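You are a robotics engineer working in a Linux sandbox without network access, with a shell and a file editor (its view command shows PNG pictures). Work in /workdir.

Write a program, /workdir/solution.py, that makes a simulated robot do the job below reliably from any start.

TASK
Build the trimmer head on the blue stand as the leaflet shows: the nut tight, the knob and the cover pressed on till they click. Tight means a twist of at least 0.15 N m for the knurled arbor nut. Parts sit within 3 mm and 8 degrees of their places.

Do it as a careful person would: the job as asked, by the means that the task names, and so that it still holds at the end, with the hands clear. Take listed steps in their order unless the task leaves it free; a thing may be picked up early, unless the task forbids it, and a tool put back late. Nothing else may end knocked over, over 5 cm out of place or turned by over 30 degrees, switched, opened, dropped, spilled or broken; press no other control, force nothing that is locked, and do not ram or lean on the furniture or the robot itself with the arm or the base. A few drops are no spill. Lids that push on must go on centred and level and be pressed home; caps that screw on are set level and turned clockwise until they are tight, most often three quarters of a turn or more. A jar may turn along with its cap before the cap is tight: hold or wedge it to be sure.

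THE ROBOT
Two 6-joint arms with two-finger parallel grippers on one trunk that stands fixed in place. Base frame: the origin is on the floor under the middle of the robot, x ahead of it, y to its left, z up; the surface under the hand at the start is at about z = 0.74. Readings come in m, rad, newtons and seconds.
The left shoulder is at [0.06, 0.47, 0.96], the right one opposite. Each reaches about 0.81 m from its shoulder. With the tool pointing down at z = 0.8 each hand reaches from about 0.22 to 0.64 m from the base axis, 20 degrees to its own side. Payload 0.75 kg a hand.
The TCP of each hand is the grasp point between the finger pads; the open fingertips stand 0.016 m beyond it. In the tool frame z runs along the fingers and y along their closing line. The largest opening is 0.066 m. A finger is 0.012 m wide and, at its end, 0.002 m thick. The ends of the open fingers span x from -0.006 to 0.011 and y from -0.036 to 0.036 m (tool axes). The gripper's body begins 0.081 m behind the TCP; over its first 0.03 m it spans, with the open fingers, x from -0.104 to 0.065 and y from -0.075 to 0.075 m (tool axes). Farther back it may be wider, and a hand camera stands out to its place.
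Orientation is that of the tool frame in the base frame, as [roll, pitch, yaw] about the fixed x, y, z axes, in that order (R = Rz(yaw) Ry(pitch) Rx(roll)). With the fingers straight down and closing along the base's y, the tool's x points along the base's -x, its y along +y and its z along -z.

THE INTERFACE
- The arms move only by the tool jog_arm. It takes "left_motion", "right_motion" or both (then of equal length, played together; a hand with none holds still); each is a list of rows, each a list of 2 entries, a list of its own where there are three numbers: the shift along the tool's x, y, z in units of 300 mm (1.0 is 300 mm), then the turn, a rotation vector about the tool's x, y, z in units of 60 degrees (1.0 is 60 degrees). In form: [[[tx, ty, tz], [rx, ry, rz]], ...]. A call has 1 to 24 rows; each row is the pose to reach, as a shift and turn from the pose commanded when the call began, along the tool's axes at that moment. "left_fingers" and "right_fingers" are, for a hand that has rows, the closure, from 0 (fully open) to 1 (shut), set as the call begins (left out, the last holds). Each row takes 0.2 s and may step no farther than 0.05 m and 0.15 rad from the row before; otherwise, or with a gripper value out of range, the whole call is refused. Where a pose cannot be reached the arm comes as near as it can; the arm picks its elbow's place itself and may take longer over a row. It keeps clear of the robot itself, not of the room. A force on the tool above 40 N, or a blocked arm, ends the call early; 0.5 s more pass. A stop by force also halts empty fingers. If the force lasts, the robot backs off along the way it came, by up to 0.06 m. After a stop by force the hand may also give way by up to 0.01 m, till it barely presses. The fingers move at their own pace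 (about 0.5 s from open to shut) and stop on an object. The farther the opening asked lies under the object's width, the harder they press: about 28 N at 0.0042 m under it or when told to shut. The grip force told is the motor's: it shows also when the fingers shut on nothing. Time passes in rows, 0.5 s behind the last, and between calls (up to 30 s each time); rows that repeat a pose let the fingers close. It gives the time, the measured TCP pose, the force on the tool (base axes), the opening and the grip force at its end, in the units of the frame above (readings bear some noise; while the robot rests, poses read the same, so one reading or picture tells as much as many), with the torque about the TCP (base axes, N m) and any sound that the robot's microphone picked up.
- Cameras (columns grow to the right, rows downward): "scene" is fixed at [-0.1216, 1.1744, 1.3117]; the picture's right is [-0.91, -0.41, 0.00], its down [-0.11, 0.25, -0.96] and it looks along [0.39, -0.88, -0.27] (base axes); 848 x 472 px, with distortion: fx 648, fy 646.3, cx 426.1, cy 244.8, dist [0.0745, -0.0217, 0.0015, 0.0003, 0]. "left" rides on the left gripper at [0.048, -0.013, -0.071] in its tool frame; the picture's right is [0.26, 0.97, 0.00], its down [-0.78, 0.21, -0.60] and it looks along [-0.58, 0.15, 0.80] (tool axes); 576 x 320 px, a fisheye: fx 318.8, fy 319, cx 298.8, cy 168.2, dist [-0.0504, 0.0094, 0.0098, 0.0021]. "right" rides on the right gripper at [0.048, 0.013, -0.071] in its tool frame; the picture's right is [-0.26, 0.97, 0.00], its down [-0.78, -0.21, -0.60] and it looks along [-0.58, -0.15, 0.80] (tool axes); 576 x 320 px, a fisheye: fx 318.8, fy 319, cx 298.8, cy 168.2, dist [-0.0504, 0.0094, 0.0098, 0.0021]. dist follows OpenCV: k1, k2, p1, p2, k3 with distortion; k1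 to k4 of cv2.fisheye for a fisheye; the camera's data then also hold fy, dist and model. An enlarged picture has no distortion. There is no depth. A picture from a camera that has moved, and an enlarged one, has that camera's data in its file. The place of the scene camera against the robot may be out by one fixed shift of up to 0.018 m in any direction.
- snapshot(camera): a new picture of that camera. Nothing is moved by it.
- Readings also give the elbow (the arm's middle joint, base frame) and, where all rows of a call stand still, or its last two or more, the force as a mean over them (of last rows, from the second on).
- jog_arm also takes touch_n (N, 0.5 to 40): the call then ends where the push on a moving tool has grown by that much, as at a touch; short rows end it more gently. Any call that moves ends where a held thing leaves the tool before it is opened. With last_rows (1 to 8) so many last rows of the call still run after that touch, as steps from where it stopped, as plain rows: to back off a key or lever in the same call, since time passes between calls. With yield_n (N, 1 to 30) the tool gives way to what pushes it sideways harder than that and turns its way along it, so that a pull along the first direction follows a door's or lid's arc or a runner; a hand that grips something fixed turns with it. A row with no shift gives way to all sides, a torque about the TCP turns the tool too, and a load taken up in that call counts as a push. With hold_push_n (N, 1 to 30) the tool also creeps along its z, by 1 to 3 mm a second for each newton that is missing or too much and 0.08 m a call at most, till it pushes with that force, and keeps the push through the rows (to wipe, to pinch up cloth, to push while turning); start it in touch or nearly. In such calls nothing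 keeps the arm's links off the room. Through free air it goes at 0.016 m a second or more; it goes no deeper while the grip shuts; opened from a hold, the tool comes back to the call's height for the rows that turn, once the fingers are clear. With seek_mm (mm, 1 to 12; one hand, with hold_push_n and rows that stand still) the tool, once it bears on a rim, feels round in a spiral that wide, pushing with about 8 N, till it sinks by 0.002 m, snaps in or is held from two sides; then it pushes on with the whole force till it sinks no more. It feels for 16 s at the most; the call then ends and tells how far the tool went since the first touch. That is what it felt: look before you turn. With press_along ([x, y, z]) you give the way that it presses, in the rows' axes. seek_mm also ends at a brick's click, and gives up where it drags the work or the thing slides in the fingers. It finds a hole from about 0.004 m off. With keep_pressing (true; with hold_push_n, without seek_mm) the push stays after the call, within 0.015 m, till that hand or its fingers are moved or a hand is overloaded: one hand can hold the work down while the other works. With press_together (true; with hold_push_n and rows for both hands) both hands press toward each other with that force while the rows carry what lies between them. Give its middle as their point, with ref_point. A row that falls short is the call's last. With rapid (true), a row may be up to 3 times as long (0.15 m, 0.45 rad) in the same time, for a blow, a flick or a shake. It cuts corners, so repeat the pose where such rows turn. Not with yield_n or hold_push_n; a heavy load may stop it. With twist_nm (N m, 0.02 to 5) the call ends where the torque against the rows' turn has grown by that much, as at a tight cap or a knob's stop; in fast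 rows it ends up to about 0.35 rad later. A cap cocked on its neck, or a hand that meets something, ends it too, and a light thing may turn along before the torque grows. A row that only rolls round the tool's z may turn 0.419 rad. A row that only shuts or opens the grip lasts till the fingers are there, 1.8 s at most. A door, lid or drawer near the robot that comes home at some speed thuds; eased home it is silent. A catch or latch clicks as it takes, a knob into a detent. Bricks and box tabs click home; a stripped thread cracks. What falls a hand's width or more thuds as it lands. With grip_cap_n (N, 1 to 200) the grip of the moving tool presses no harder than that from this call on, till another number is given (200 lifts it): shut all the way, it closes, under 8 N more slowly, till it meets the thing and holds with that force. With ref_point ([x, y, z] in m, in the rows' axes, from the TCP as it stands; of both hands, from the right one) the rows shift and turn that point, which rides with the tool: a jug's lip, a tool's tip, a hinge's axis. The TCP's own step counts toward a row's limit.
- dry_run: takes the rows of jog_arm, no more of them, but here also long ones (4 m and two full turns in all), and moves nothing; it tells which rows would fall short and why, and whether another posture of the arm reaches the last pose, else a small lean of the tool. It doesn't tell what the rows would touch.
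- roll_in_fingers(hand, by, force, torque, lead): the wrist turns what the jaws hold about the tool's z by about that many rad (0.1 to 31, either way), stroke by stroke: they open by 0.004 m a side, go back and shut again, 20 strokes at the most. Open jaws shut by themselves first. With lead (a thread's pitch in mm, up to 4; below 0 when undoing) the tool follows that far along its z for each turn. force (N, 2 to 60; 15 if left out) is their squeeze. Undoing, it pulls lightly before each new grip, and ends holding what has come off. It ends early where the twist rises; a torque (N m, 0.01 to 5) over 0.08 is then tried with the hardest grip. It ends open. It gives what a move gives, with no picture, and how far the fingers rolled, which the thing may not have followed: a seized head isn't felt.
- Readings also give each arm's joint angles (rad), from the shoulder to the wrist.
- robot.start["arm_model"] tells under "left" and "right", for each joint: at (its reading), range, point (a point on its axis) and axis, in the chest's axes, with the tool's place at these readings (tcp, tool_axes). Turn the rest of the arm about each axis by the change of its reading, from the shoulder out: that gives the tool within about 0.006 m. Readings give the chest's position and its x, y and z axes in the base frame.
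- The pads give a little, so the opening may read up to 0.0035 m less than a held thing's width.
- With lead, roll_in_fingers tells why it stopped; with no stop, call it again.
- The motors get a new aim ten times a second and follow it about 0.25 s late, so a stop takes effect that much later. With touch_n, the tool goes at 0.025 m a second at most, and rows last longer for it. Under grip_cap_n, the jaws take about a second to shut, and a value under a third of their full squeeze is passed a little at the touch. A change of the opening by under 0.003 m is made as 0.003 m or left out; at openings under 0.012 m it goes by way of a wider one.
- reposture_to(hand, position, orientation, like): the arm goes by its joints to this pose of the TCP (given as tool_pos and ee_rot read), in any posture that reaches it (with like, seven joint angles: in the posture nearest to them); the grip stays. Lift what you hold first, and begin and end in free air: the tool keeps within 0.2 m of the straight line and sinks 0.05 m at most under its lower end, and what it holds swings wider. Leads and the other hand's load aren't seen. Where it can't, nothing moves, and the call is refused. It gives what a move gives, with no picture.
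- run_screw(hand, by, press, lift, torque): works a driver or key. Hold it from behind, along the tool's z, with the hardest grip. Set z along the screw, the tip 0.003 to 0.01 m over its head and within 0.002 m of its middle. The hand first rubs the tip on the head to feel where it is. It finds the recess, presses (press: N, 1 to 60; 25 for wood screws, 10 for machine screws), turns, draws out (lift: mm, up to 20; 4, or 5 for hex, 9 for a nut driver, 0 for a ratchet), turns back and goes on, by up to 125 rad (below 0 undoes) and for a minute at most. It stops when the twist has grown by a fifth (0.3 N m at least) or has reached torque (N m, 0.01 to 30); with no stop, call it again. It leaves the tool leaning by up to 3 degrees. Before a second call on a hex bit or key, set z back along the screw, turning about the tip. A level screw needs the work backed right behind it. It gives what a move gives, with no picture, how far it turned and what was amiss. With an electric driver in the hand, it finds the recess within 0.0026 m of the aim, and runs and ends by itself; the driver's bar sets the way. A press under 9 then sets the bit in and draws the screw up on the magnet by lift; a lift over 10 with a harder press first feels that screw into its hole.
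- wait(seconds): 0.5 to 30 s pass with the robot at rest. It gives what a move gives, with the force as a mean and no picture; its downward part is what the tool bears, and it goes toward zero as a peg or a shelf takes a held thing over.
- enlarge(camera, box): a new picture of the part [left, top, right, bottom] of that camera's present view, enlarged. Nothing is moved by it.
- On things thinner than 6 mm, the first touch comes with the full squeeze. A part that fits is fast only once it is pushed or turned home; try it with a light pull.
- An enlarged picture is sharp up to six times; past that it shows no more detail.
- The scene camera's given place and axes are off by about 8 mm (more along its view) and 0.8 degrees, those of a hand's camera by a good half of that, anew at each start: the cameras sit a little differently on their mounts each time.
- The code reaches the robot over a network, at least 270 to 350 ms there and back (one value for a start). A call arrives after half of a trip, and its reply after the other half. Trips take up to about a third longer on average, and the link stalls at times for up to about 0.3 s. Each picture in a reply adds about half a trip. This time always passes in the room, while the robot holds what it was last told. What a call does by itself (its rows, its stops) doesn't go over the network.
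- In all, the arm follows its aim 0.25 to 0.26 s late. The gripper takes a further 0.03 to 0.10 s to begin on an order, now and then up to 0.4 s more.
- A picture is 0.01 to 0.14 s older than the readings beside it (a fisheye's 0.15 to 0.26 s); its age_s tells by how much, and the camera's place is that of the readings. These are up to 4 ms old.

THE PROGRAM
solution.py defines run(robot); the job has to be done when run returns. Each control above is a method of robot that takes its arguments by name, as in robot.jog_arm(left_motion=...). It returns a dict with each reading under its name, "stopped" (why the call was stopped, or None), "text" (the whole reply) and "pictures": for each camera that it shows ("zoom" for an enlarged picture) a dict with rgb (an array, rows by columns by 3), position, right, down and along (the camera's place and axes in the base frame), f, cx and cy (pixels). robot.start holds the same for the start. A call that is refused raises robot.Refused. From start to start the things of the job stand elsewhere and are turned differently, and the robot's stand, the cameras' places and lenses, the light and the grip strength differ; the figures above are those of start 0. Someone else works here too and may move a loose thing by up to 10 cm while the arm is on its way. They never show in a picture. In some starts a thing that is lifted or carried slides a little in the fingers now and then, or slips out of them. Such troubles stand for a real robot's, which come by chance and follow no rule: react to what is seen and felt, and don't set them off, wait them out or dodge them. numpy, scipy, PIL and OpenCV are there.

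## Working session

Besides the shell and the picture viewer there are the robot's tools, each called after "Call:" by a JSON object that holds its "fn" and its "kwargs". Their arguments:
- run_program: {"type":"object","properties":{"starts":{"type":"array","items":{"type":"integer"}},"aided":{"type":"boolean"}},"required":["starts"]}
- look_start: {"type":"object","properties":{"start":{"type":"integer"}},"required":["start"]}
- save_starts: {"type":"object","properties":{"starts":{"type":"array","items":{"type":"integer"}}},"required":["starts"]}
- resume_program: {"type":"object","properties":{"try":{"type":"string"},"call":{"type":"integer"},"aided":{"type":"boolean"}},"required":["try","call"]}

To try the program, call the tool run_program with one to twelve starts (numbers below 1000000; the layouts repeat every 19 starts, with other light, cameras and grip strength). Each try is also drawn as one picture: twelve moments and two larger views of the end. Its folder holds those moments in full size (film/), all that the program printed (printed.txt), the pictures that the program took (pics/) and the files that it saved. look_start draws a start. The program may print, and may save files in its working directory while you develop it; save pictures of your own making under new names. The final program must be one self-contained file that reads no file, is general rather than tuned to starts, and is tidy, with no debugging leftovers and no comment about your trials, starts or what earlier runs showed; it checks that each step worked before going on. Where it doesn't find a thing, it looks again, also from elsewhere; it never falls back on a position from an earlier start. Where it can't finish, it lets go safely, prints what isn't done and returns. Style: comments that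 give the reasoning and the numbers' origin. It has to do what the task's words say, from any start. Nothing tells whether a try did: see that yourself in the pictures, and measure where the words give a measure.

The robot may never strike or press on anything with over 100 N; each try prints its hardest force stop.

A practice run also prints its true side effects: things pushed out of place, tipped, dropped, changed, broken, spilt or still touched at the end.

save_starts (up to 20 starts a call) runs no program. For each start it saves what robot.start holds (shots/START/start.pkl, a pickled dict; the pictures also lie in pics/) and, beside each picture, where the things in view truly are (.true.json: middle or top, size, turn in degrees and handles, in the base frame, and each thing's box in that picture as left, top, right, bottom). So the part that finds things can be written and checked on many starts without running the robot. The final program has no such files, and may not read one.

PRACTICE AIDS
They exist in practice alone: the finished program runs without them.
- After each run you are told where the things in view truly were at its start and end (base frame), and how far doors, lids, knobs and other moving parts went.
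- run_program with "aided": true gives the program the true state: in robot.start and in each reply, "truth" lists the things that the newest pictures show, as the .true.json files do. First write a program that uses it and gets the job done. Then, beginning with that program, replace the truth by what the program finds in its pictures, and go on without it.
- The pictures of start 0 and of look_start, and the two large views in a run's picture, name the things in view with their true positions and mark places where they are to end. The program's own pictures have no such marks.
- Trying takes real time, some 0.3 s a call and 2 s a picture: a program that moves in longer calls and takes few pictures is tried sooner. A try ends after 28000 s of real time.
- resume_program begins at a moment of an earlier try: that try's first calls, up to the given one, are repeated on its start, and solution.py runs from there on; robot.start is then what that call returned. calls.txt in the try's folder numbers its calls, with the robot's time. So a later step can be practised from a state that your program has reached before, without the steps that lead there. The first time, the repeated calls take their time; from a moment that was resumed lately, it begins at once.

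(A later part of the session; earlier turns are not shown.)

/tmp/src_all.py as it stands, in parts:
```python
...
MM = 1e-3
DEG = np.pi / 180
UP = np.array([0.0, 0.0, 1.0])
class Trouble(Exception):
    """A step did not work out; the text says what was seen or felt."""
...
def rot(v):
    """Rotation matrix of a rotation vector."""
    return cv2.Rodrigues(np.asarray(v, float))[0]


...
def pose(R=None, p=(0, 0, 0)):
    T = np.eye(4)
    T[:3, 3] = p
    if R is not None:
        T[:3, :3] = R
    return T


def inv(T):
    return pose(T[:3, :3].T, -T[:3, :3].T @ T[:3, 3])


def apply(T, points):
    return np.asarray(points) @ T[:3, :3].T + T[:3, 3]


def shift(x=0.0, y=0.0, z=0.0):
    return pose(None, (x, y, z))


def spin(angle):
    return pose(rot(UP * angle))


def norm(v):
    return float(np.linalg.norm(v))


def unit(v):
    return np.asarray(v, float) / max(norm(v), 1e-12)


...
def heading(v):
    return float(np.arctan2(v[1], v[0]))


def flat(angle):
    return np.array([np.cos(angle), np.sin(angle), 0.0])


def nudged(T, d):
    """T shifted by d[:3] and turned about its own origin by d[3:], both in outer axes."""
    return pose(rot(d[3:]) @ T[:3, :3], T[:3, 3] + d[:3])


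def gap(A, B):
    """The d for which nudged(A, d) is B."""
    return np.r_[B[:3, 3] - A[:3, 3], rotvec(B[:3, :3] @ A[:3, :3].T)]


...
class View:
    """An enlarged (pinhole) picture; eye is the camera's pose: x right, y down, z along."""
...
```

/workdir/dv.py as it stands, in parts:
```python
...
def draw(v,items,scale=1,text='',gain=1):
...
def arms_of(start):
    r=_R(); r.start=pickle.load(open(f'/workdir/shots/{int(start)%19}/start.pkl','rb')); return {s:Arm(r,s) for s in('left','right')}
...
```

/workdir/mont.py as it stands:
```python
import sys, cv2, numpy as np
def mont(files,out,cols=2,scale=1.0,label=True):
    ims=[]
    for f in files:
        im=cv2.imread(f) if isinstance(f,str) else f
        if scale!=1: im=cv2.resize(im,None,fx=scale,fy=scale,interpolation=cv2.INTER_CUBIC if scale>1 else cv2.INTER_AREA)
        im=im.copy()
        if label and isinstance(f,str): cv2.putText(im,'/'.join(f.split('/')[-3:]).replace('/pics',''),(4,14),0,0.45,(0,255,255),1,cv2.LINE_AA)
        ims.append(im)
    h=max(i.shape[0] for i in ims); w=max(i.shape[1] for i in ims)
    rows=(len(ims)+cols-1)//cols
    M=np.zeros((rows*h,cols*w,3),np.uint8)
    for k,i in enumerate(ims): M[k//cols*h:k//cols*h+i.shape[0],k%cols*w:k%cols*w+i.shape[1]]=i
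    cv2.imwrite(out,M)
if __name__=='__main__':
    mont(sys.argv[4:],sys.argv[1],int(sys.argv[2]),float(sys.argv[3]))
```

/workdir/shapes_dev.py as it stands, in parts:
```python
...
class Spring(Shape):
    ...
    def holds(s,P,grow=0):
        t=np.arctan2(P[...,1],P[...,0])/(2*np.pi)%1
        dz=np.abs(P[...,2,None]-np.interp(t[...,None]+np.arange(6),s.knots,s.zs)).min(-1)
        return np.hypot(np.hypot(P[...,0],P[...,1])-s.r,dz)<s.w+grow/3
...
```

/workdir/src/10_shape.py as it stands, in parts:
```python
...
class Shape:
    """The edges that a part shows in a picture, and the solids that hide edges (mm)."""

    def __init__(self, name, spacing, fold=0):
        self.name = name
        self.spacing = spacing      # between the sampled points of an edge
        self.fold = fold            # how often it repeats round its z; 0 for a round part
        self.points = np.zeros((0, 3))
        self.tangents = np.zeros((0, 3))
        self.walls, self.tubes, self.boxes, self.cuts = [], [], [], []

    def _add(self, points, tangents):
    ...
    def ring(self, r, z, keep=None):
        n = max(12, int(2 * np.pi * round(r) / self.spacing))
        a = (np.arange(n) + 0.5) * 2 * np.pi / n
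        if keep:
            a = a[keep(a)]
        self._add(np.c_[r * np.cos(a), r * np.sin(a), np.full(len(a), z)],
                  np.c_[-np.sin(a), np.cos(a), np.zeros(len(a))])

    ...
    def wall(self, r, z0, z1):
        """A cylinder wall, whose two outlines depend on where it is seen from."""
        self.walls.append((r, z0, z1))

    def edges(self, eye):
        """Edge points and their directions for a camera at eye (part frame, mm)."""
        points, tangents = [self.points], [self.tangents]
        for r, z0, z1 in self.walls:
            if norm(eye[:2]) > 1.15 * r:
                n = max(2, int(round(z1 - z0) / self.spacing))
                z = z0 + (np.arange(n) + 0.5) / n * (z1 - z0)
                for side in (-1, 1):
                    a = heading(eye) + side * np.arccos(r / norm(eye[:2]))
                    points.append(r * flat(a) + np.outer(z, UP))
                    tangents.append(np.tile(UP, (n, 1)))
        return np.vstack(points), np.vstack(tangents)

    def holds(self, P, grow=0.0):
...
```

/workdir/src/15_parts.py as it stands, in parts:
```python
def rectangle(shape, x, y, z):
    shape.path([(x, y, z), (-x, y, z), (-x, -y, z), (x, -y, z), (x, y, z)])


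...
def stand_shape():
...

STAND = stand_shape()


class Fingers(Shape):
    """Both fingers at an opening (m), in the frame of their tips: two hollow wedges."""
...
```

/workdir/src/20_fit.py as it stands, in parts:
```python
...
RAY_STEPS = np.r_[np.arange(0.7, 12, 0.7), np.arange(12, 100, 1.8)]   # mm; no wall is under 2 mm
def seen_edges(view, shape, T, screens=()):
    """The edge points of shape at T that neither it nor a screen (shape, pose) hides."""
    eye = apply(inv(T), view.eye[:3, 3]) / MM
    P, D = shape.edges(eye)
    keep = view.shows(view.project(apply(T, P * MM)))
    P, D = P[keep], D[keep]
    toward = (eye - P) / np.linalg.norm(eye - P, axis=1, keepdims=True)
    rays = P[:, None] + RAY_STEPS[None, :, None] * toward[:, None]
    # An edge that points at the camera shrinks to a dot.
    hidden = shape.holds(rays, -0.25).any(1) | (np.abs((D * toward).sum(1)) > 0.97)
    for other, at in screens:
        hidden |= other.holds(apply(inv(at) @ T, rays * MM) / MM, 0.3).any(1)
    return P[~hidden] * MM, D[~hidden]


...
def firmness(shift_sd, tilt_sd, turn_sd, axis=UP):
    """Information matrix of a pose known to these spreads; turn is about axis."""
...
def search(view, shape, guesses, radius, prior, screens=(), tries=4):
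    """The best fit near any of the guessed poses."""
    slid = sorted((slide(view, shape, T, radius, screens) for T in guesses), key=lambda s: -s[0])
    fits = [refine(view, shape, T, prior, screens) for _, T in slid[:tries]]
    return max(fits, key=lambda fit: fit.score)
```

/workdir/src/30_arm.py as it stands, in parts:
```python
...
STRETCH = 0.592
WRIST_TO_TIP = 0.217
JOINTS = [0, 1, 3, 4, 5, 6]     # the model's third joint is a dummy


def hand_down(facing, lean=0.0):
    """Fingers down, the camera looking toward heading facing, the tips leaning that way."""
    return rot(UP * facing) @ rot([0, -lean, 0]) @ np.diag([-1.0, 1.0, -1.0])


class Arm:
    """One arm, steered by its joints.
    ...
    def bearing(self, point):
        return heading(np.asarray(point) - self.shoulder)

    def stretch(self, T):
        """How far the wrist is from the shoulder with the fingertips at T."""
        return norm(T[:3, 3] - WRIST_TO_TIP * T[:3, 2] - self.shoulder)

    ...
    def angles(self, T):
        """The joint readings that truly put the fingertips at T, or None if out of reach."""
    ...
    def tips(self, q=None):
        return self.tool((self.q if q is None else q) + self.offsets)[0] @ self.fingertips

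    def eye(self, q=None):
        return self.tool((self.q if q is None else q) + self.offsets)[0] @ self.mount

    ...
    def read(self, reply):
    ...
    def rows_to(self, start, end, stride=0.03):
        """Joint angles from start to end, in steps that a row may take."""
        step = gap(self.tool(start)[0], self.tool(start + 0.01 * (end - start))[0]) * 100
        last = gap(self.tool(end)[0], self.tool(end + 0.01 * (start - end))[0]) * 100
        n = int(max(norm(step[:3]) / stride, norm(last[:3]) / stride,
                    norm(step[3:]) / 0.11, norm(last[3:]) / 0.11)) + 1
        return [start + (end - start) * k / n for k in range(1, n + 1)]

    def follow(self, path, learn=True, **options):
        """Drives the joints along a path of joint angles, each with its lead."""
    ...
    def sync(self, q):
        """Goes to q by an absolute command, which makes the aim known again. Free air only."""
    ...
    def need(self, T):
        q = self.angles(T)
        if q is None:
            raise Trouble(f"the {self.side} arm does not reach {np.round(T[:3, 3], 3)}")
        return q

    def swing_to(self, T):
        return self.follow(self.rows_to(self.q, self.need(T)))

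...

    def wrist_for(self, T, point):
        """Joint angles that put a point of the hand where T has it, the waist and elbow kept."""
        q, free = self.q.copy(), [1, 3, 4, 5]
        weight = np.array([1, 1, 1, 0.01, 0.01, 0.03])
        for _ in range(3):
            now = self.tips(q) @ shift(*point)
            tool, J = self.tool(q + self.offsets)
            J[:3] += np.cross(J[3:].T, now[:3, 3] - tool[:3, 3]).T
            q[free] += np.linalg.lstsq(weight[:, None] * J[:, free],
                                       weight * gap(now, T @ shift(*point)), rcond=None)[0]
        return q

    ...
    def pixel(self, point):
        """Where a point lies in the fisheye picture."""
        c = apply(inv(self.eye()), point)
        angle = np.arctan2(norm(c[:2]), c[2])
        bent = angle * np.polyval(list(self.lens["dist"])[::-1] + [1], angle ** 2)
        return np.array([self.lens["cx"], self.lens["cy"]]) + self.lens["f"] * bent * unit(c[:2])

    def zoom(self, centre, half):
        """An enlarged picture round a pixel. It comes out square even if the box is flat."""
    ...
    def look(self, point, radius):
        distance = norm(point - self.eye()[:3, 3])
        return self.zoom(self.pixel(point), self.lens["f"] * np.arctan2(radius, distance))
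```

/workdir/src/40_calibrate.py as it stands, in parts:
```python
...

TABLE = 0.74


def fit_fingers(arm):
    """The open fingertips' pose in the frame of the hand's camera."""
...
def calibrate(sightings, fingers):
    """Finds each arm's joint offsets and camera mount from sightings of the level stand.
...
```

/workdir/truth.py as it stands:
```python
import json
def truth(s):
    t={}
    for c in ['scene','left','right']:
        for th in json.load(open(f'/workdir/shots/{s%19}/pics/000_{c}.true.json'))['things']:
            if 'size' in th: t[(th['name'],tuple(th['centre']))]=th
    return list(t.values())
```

View /workdir/v/a.png

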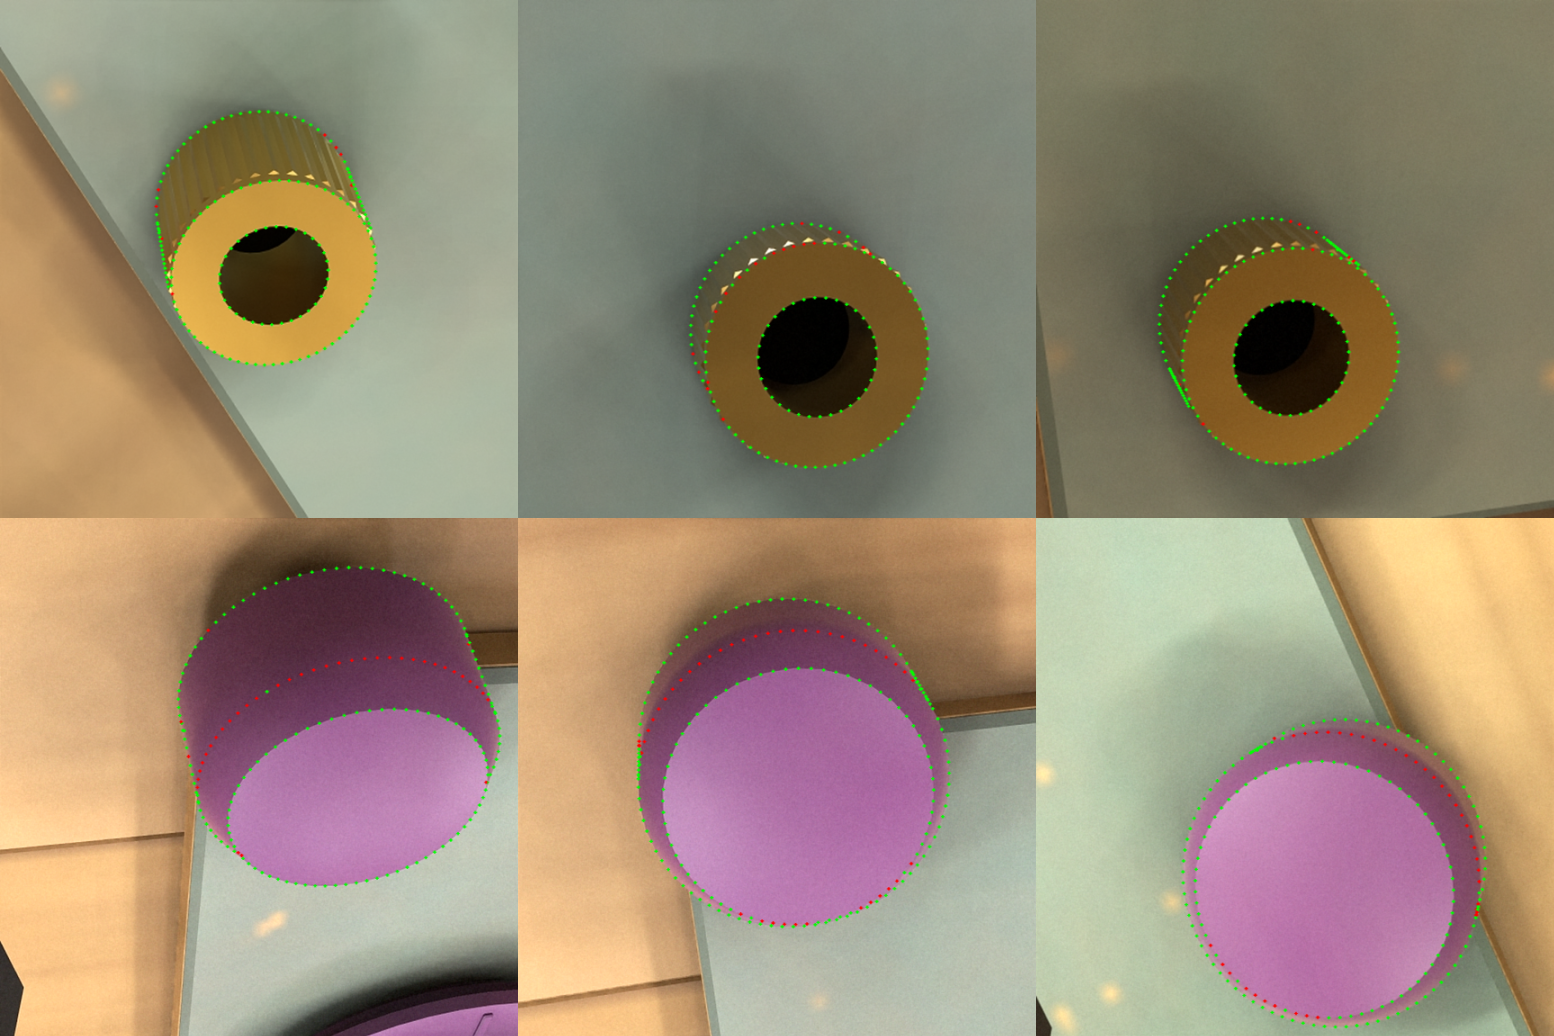

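```bash
cd /workdir && python3 - <<'E'
s=open('src/15_parts.py').read()
s=s.replace('''STAND = stand_shape()
''','''def housing_shape():
    """A cup with the key's hole in its floor and a slot at either end of its x."""
    s = Shape("housing", 2.2, fold=2)
    for r, z in (47.8, 42), (44.9, 42), (47.75, 0), (43.8, 5):
        s.ring(r, z, keep=lambda a: np.abs(np.sin(a)) > 0.3)
    s.spacing = 1.3
    for z in 0, 5:
        rectangle(s, 11.4, 6.43, z)
    for x in -47.3, -43.35, 43.35, 47.3:
        s.path([(x, 6.35, 39), (x, 6.35, 12.9), (x, -6.35, 12.9), (x, -6.35, 39)])
    s.tubes = [(0, 47.75, 0, 5), (44.9, 47.75, 0, 42), (43.8, 47.75, 0, 40.5)]
    s.cuts = [((-11.4, -6.43, -5), (11.4, 6.43, 6)), ((-60, -6.35, 12.9), (60, 6.35, 60))]
    return s


def washer_shape():
    s = Shape("washer", 1.0, turnable=True)
    for r, z in (15.9, 3), (15.9, 0), (5.4, 3), (5.4, 0.65):
        s.ring(r, z)
    s.tubes = [(5.4, 15.9, 0.6, 3), (6, 15.9, 0, 3)]
    return s


def nut_shape():
    s = Shape("nut", 0.9, turnable=True)
    for r, z in (9.87, 16), (10.16, 1.05), (5.26, 16), (5.26, 1.05):
        s.ring(r, z)
    s.wall(10.16, 1, 15)
    s.tubes = [(5.26, 10.16, 1, 15), (5.26, 9.87, 1, 16), (6.3, 9.2, 0, 16)]
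    return s


def eyelet_shape():
    """An H in section; its two faces look along x, and its grooves widen at the bottom."""
    s = Shape("eyelet", 0.9, fold=2)
    half = [(5, -9), (5, 9), (2.45, 9), (2.45, 6), (-2.45, 6), (-2.45, 9), (-5, 9)]
    a = np.arange(20) * np.pi / 10
    for i in 1, -1:
        s.path([(i * x, i * y, 20) for x, y in half])
        s.line((i * 5, -9, 0), (i * 5, 9, 0))
        for j in 1, -1:
            s.line((i * 5, j * 9, 0), (i * 5, j * 9, 20))
            s.line((i * 2.45, j * 9, 3), (i * 2.45, j * 9, 20))
        for r in 2.4, 4.8:      # the boss on the face and the dark hole in it
            s.add(np.c_[np.full(20, i * 5.65), r * np.cos(a), 10 + r * np.sin(a)],
                  np.c_[0 * a, -np.sin(a), np.cos(a)])
    s.boxes = [((-5, -9, 0), (-2.45, 9, 20)), ((2.45, -9, 0), (5, 9, 20)), ((-5, -6, 2), (5, 6, 20))]
    return s


class Spring(Shape):
    """Six turns of wire, closer at the ends. Its edges are the wire's two outlines."""

    RADIUS, WIRE = 12.35, 0.95
    TURNS, HEIGHTS = [0, 1, 5, 6], [1.05, 3.2, 24.8, 26.95]

    def __init__(self):
        super().__init__("spring", 3, fold=1, turnable=True)
        t = (np.arange(150) + 0.5) / 25
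        a = 2 * np.pi * t
        wire = np.c_[self.RADIUS * np.cos(a), self.RADIUS * np.sin(a), np.interp(t, self.TURNS, self.HEIGHTS)]
        self.add(wire, [unit(d) for d in np.gradient(wire, axis=0)])
        self.tubes = [(self.RADIUS - self.WIRE, self.RADIUS + self.WIRE, 0, 28)]

    def edges(self, eye):
        aside = np.cross(self.tangents, eye - self.points)
        aside *= self.WIRE / np.linalg.norm(aside, axis=1, keepdims=True)
        return np.vstack([self.points + aside, self.points - aside]), np.vstack([self.tangents] * 2)

    def hides(self, P, grow):
        near = self.holds(P)
        x, y, z = P[near].T
        turns = (np.arctan2(y, x) / (2 * np.pi) % 1)[:, None] + np.arange(6)
        rise = np.abs(z[:, None] - np.interp(turns, self.TURNS, self.HEIGHTS)).min(1)
        near[near] = np.hypot(np.hypot(x, y) - self.RADIUS, rise) < self.WIRE + grow / 3
        return near


def spool_shape():
    s = Shape("spool", 2)
    for r, z in (37.8, 0.2), (37.8, 3), (37.8, 18.1), (37.8, 21), (18.85, 21), (18.85, 41.5):
        s.ring(r, z)
    s.wall(18.85, 21, 41.5)
    s.spacing = 1.3
    for r, z in (7.86, 41.5), (7.86, 48.35), (6.46, 50):      # the peg
        s.ring(r, z)
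    s.tubes = [(0, 37.8, 0, 3), (0, 33, 0, 21), (0, 37.8, 18.1, 21), (0, 18.85, 0, 41.5),
               (0, 7.86, 0, 48.35), (0, 6.46, 0, 50)]
    return s


def knob_shape():
    s = Shape("knob", 1.5)
    s.ring(16.76, 20.7)
    s.ring(19.73, 0.9)
    s.wall(19.73, 1, 15.7)
    s.brows = [(19.73, 15.7)]
    s.tubes = [(0, 19.73, 0.9, 15.7), (0, 16.76, 0, 20.7)]
    return s


def cover_shape():
    s = Shape("cover", 2)
    for r, z in (48.8, 8.4), (48.8, 10), (26.35, 10), (26.35, 24), (21.3, 24), (21.3, 8.4):
        s.ring(r, z)
    s.wall(26.35, 10, 24)
    s.tubes = [(21.3, 48.8, 8.4, 10), (21.3, 26.35, 8.4, 24), (41, 43.5, 0, 9)]
    return s


STAND, HOUSING, WASHER, NUT = stand_shape(), housing_shape(), washer_shape(), nut_shape()
EYELET, SPRING, SPOOL, KNOB, COVER = eyelet_shape(), Spring(), spool_shape(), knob_shape(), cover_shape()
''')
open('src/15_parts.py','w').write(s)
s=open('src/10_shape.py').read()
s=s.replace('_add','add').replace("fold=0):","fold=0, turnable=False):").replace('''        self.points = np.zeros((0, 3))
''','''        self.turnable = turnable    # either end may be up
        self.points = np.zeros((0, 3))
''').replace('''        self.walls, self.tubes, self.boxes, self.cuts = [], [], [], []
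''','''        self.walls = []
        self.brows = []             # rounded rims (r, z), which show only as an outline
        self.tubes = []             # (inner r, outer r, low z, high z)
        self.boxes, self.cuts = [], []

    @property
    def height(self):
        return max([tube[3] for tube in self.tubes] + [hi[2] for _, hi in self.boxes]) * MM

    @property
    def radius(self):
        return max([tube[1] for tube in self.tubes] + [norm(hi[:2]) for _, hi in self.boxes]) * MM

    @property
    def extent(self):
        """The radius of a ball round the middle that holds the part."""
        return float(np.hypot(self.radius, self.height / 2))

    def middle(self, T):
        return apply(T, UP * self.height / 2)
''').replace('''        return np.vstack(points), np.vstack(tangents)
''','''        for r, z in self.brows:
            a = np.arange(0, 2 * np.pi, self.spacing / r)
            a = a[eye[0] * np.cos(a) + eye[1] * np.sin(a) < r]
            points.append(np.c_[r * np.cos(a), r * np.sin(a), 0 * a + z])
            tangents.append(np.c_[-np.sin(a), np.cos(a), 0 * a])
        return np.vstack(points), np.vstack(tangents)

    def hides(self, P, grow):
        return self.holds(P, grow)
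''')
open('src/10_shape.py','w').write(s)
s=open('src/20_fit.py').read()
s=s.replace('shape.holds(rays','shape.hides(rays').replace('other.holds(','other.hides(')
s=s.replace('''    for other, at in screens:
        hidden |= other.hides(apply(inv(at) @ T, rays * MM) / MM, 0.3).any(1)
    return P[~hidden] * MM, D[~hidden]
''','''    P, D, toward = P[~hidden], D[~hidden], toward[~hidden]
    steps = np.r_[RAY_STEPS, np.arange(100, norm(eye), 3)]
    for other, at in screens:
        rays = P[:, None] + steps[None, :, None] * toward[:, None]
        short = steps < np.linalg.norm(eye - P, axis=1, keepdims=True) - 20
        hidden = (other.hides(apply(inv(at) @ T, rays * MM) / MM, 0.3) & short).any(1)
        P, D, toward = P[~hidden], D[~hidden], toward[~hidden]
    return P * MM, D
''')
open('src/20_fit.py','w').write(s)
s=open('src/30_arm.py').read()
a=s.index('    def swing_to'); b=s.index('    def wrist_for')
s=s[:a]+'''    def drawn_in(self, T, stretch=0.58):
        """T moved level toward the shoulder, as far as is needed to be within reach."""
        wrist = T[:3, 3] - WRIST_TO_TIP * T[:3, 2] - self.shoulder
        excess = norm(wrist[:2]) - np.sqrt(stretch ** 2 - wrist[2] ** 2)
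        return shift(*-max(excess, 0) * flat(heading(wrist))) @ T

    def aloft(self, T):
        return self.drawn_in(shift(z=max(TRAVEL_HEIGHT - T[2, 3], 0)) @ T)

    def line(self, start, end, stride):
        """Joint angles along a straight line; a stretch of it that is out of reach is drawn in."""
        way = gap(start, end)
        n = int(max(norm(way[:3]) / stride, norm(way[3:]) / 0.1)) + 1
        path = [self.angles(self.drawn_in(nudged(start, way * k / n), STRETCH)) for k in range(1, n)]
        return [q for q in path if q is not None] + [self.need(end)]

    def line_to(self, T, stride=0.008, **options):
        return self.follow(self.line(self.tips(), T, stride), **options)

    def travel(self, T):
        """Up over everything on the bench, across, and down to T."""
        up = self.line(self.tips(), self.aloft(self.tips()), 0.02)
        across = self.rows_to(up[-1], self.need(self.aloft(T)))
        if not self.follow(up + across + self.line(self.aloft(T), T, 0.015)):
            raise Trouble(f"the {self.side} arm was stopped on its way: {self.reply['stopped']}")

    def parked(self):
        return pose(hand_down(0), self.shoulder + [0.25, 0, 0.07])

    def gaze(self, point, distance, turn=0.0, lean=0.0, off=0.4, lowest=TRAVEL_HEIGHT - 0.03):
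        """A hand pose whose camera sees point from about so far, off rad from the fingers'
        direction; the fingertips themselves are 0.48 rad off. Turn is from facing outward."""
        camera = apply(inv(self.fingertips), self.mount[:3, 3])
        ray = unit([-np.sin(off), -camera[1] / distance, np.cos(off)])
        out = flat(self.bearing(point))
        for outward in np.arange(0, 0.55, 0.05):
            R = rot(np.cross(out, UP) * outward) @ hand_down(self.bearing(point) + turn, lean)
            rise = (lowest - point[2] + (R @ camera)[2]) / -(R @ ray)[2]
            T = pose(R, point - R @ (camera + ray * max(distance, rise)))
            if self.stretch(T) < 0.575:
                break
        return self.drawn_in(T)

'''+s[b:]
s=s.replace('''WRIST_TO_TIP = 0.217
''','''WRIST_TO_TIP = 0.217
TABLE = 0.74
# Fingertips at this height carry any part clear over the finished head.
TRAVEL_HEIGHT = TABLE + 0.16
''')
open('src/30_arm.py','w').write(s)
s=open('src/40_calibrate.py').read().replace('TABLE = 0.74\n\n\n','')
open('src/40_calibrate.py','w').write(s)
E
sed -i 's/\._add/.add/' shapes_dev.py
cat > dev/c2.py <<'E'
import pickle
np.set_printoptions(precision=1,suppress=True,linewidth=200)
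def run(robot):
    data=[]; truth={}
    def upd(r):
        seen={}
        for t in r.get('truth') or []: seen.setdefault(t['name'],[]).append(t)
        for k,v in seen.items():
            truth[k]=v if k!='line eyelet' or len(v)==2 else v+[t for t in truth.get(k,[]) if norm(np.array(t['centre'])-v[0]['centre'])>.005][:1]
    upd(robot.start)
    class Spy:
        def __getattr__(s,n): return getattr(robot,n)
        def enlarge(s,**k):
            r=robot.enlarge(**k); upd(r); return r
    arms=[Arm(Spy(),s) for s in('left','right')]
    def keep(tag,a,v): data.append(dict(tag=tag,side=a.side,q=a.q,w=a.width,truth=dict(truth),pic=dict(rgb=cv2.imencode('.jpg',v.rgb,[1,96])[1],f=v.f,cx=v.centre[0],cy=v.centre[1]))); return v
    for a in arms: a.sync(a.need(a.parked()))
    S=[];F={};stay=0;last=None
    for a in arms:
        sg=np.sign(a.shoulder[1])
        a.travel(pose(hand_down(-sg*.35,.2),[.33,.13*sg,1.03])); keep('first',a,a.zoom((288,90),230))
        f=fit_fingers(a); F[a]=f.T; print('fingers %.2f'%f.score)
        for turn,lean,d in((0,0,.24),(-1.1,0,.2),(-.6,.35,.22),(0,-.25,.19),(.6,.35,.22),(1.1,0,.2)):
            t=truth['arbor stand'][0]; T=shift(*t['centre'][:2],TABLE)@spin(t['yaw']*DEG)
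            a.travel(a.gaze(T[:3,3]+.02*UP,d,turn,lean,.3)); v=keep('stand',a,a.look(T[:3,3]+.02*UP,.09))
            t=truth['arbor stand'][0]; T=shift(*t['centre'][:2],TABLE)@spin(t['yaw']*DEG)
            if last is not None and norm(T[:3,3]-last)>.002: stay+=1
            last=T[:3,3]; ray=unit(T[:3,3]-v.eye[:3,3])
            f=search(v,STAND,[shift(*ray*z)@T for z in np.arange(-.02,.021,.005)],.04,firmness(.02,.08,.08),[(Fingers(a.width),a.tips())])
            if f.score>.55: S.append((a,a.q,inv(v.eye)@f.T,stay)); m=calibrate(S,F)
            print('%.2f'%f.score,m*1e3)
        a.travel(a.parked())
    for a in arms:
        sg=np.sign(a.shoulder[1]); done=set()
        for x,y,lean in((.3,.42,-.05),(.47,.42,.25),(.41,.14,.3),(.3,.14,-.05)):
            a.travel(a.drawn_in(pose(hand_down(0,lean),[x,y*sg,1.03]))); v=keep('survey',a,a.zoom((288,80),200))
            for k,ts in list(truth.items()):
                for i,t in enumerate(ts):
                    if 'size' not in t or max(t['size'])>.11 or (k,tuple(t['centre'])) in done: continue
                    c=np.array(t['centre']); u=a.pixel(c)
                    if 130<u[0]<446 and -15<u[1]<100: done.add((k,tuple(t['centre']))); keep((k,t),a,a.look(c,max(t['size'])*.7+.015))
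        a.travel(a.parked())
    pickle.dump((data,{a.side:(a.offsets,a.mount,a.fingertips) for a in arms}),open('data.pkl','wb'))
E
./build.sh dev/c2.py
```

```text
(no output)
```

Call:
{"fn": "run_program", "kwargs": {"starts": [31,24], "aided": true}}

```text
start 31: the program ran to its end; ended at 115 s after 60 calls; force stops 0; side effects: none; picture: runs/012_start31/film.png
truly, at the start (base frame, m): arbor stand middle [0.477, -0.2, 0.766], turned -31.0 degrees; head housing middle [0.541, 0.044, 0.77], turned 108.0 degrees; line eyelet middle [0.563, -0.094, 0.749], turned -110.0 degrees; line eyelet middle [0.379, -0.044, 0.759], turned 114.0 degrees; clamp washer middle [0.439, 0.113, 0.758], turned -104.0 degrees; bump spring middle [0.261, -0.465, 0.763], turned -97.0 degrees; wound line spool middle [0.419, -0.321, 0.774], turned -16.0 degrees; knurled arbor nut middle [0.452, -0.081, 0.748], turned -68.0 degrees; bump knob middle [0.3, -0.42, 0.76], turned -104.0 degrees; head cover middle [0.406, -0.53, 0.758], turned 158.0 degrees; spool board middle [0.365, -0.405, 0.744], turned -104.0 degrees; trimmer head leaflet middle [0.731, -0.181, 0.873], turned -92.0 degrees
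truly, at the end (base frame, m): arbor stand middle [0.477, -0.2, 0.766], turned -31.0 degrees; head housing middle [0.541, 0.044, 0.77], turned 108.0 degrees; line eyelet middle [0.563, -0.094, 0.749], turned -110.0 degrees; line eyelet middle [0.379, -0.044, 0.759], turned 114.0 degrees; clamp washer middle [0.439, 0.113, 0.758], turned -104.0 degrees; bump spring middle [0.261, -0.465, 0.763], turned -97.0 degrees; wound line spool middle [0.419, -0.321, 0.774], turned -16.0 degrees; knurled arbor nut middle [0.452, -0.081, 0.748], turned -68.0 degrees; bump knob middle [0.3, -0.42, 0.76], turned -104.0 degrees; head cover middle [0.406, -0.53, 0.758], turned 158.0 degrees; spool board middle [0.365, -0.405, 0.744], turned -104.0 degrees
fingers 0.88
0.83 [0.]
0.82 [0.3 0.2]
0.80 [0.5 0.1 0.4]
0.83 [0.5 0.1 0.4 0.2]
0.85 [0.6 0.2 0.6 0.2 0.3]
0.86 [0.4 0.3 0.7 0.4 0.6 0.6]
fingers 0.88
0.78 [0.4 0.3 0.7 0.4 0.6 0.6 0. ]
0.77 [0.4 0.3 0.7 0.4 0.6 0.6 0.1 0.1]
0.82 [0.4 0.3 0.7 0.4 0.6 0.6 0.2 0.2 0.3]
0.83 [0.4 0.3 0.7 0.4 0.6 0.6 0.1 0.3 0.3 0.3]
0.79 [0.4 0.3 0.7 0.4 0.6 0.6 0.1 0.3 0.4 0.3 0.1]
0.75 [0.4 0.3 0.7 0.4 0.6 0.6 0.2 0.3 0.6 0.2 0.3 0.3]

start 24: the program ran to its end; ended at 115 s after 58 calls; force stops 0; side effects: none; picture: runs/012_start24/film.png
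truly, at the start (base frame, m): arbor stand middle [0.56, 0.057, 0.766], turned 104.0 degrees; head housing middle [0.52, 0.361, 0.769], turned 168.0 degrees; line eyelet middle [0.56, 0.213, 0.745], turned 110.0 degrees; line eyelet middle [0.427, 0.099, 0.75], turned 134.0 degrees; clamp washer middle [0.368, 0.332, 0.758], turned -77.0 degrees; bump spring middle [0.498, -0.08, 0.763], turned 98.0 degrees; wound line spool middle [0.585, -0.101, 0.774], turned -80.0 degrees; knurled arbor nut middle [0.416, 0.157, 0.748], turned 140.0 degrees; bump knob middle [0.472, -0.162, 0.76], turned 103.0 degrees; head cover middle [0.625, -0.217, 0.761], turned 176.0 degrees; housing board middle [0.438, 0.287, 0.748], turned -77.0 degrees
truly, at the end (base frame, m): arbor stand middle [0.56, 0.057, 0.766], turned 104.0 degrees; head housing middle [0.52, 0.361, 0.769], turned 168.0 degrees; line eyelet middle [0.56, 0.213, 0.745], turned 110.0 degrees; line eyelet middle [0.427, 0.099, 0.75], turned 134.0 degrees; clamp washer middle [0.368, 0.332, 0.758], turned -77.0 degrees; bump spring middle [0.498, -0.08, 0.763], turned 98.0 degrees; wound line spool middle [0.585, -0.101, 0.774], turned -80.0 degrees; knurled arbor nut middle [0.416, 0.157, 0.748], turned 140.0 degrees; bump knob middle [0.472, -0.162, 0.76], turned 103.0 degrees; head cover middle [0.625, -0.217, 0.761], turned 176.0 degrees; housing board middle [0.438, 0.287, 0.748], turned -77.0 degrees
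fingers 0.88
0.83 [0.]
0.86 [0.2 0.2]
0.88 [0.3 0.  0.3]
0.84 [0.4 0.1 0.3 0.2]
0.88 [0.2 0.2 0.4 0.4 0.6]
0.83 [0.3 0.2 0.3 0.3 0.7 0.3]
fingers 0.87
0.80 [0.3 0.2 0.3 0.3 0.7 0.3 0. ]
0.84 [0.3 0.2 0.3 0.3 0.7 0.3 0.1 0.1]
0.85 [0.3 0.2 0.3 0.3 0.7 0.3 0.2 0.1 0.3]
0.80 [0.3 0.2 0.3 0.3 0.7 0.3 0.1 0.2 0.5 0.2]
0.78 [0.3 0.2 0.3 0.3 0.7 0.3 0.1 0.2 0.5 0.2 0.1]
0.78 [0.3 0.2 0.3 0.3 0.7 0.3 0.1 0.2 0.6 0.2 0.2 0.1]
```

```bash
cd /workdir && cat >> dv.py <<'E'
def survey_data(run):
    data,cal=pickle.load(open(run+'/data.pkl','rb')); A=arms_of(run.split('start')[1])
    for s,a in A.items(): a.offsets,a.mount,a.fingertips=cal[s]
    for d in data:
        a=A[d['side']]; p=dict(d['pic']); p['rgb']=cv2.imdecode(p['rgb'],1); d['v']=View(p,a.eye(d['q'])); d['sc']=[(Fingers(d['w']),a.tips(d['q']))]; d['arm']=a
    return data
E
cat > t14.py <<'E'
from dv import *
D=[d for d in survey_data('runs/012_start31') if d['tag'] in('survey',)]+[d for d in survey_data('runs/012_start24') if d['tag'] in('survey','first')][:8]
mont([draw(d['v'],[]) [::-1,::-1] for d in D],'v/a.png',4,.66)
E
python3 t14.py
```

```text
(no output)
```

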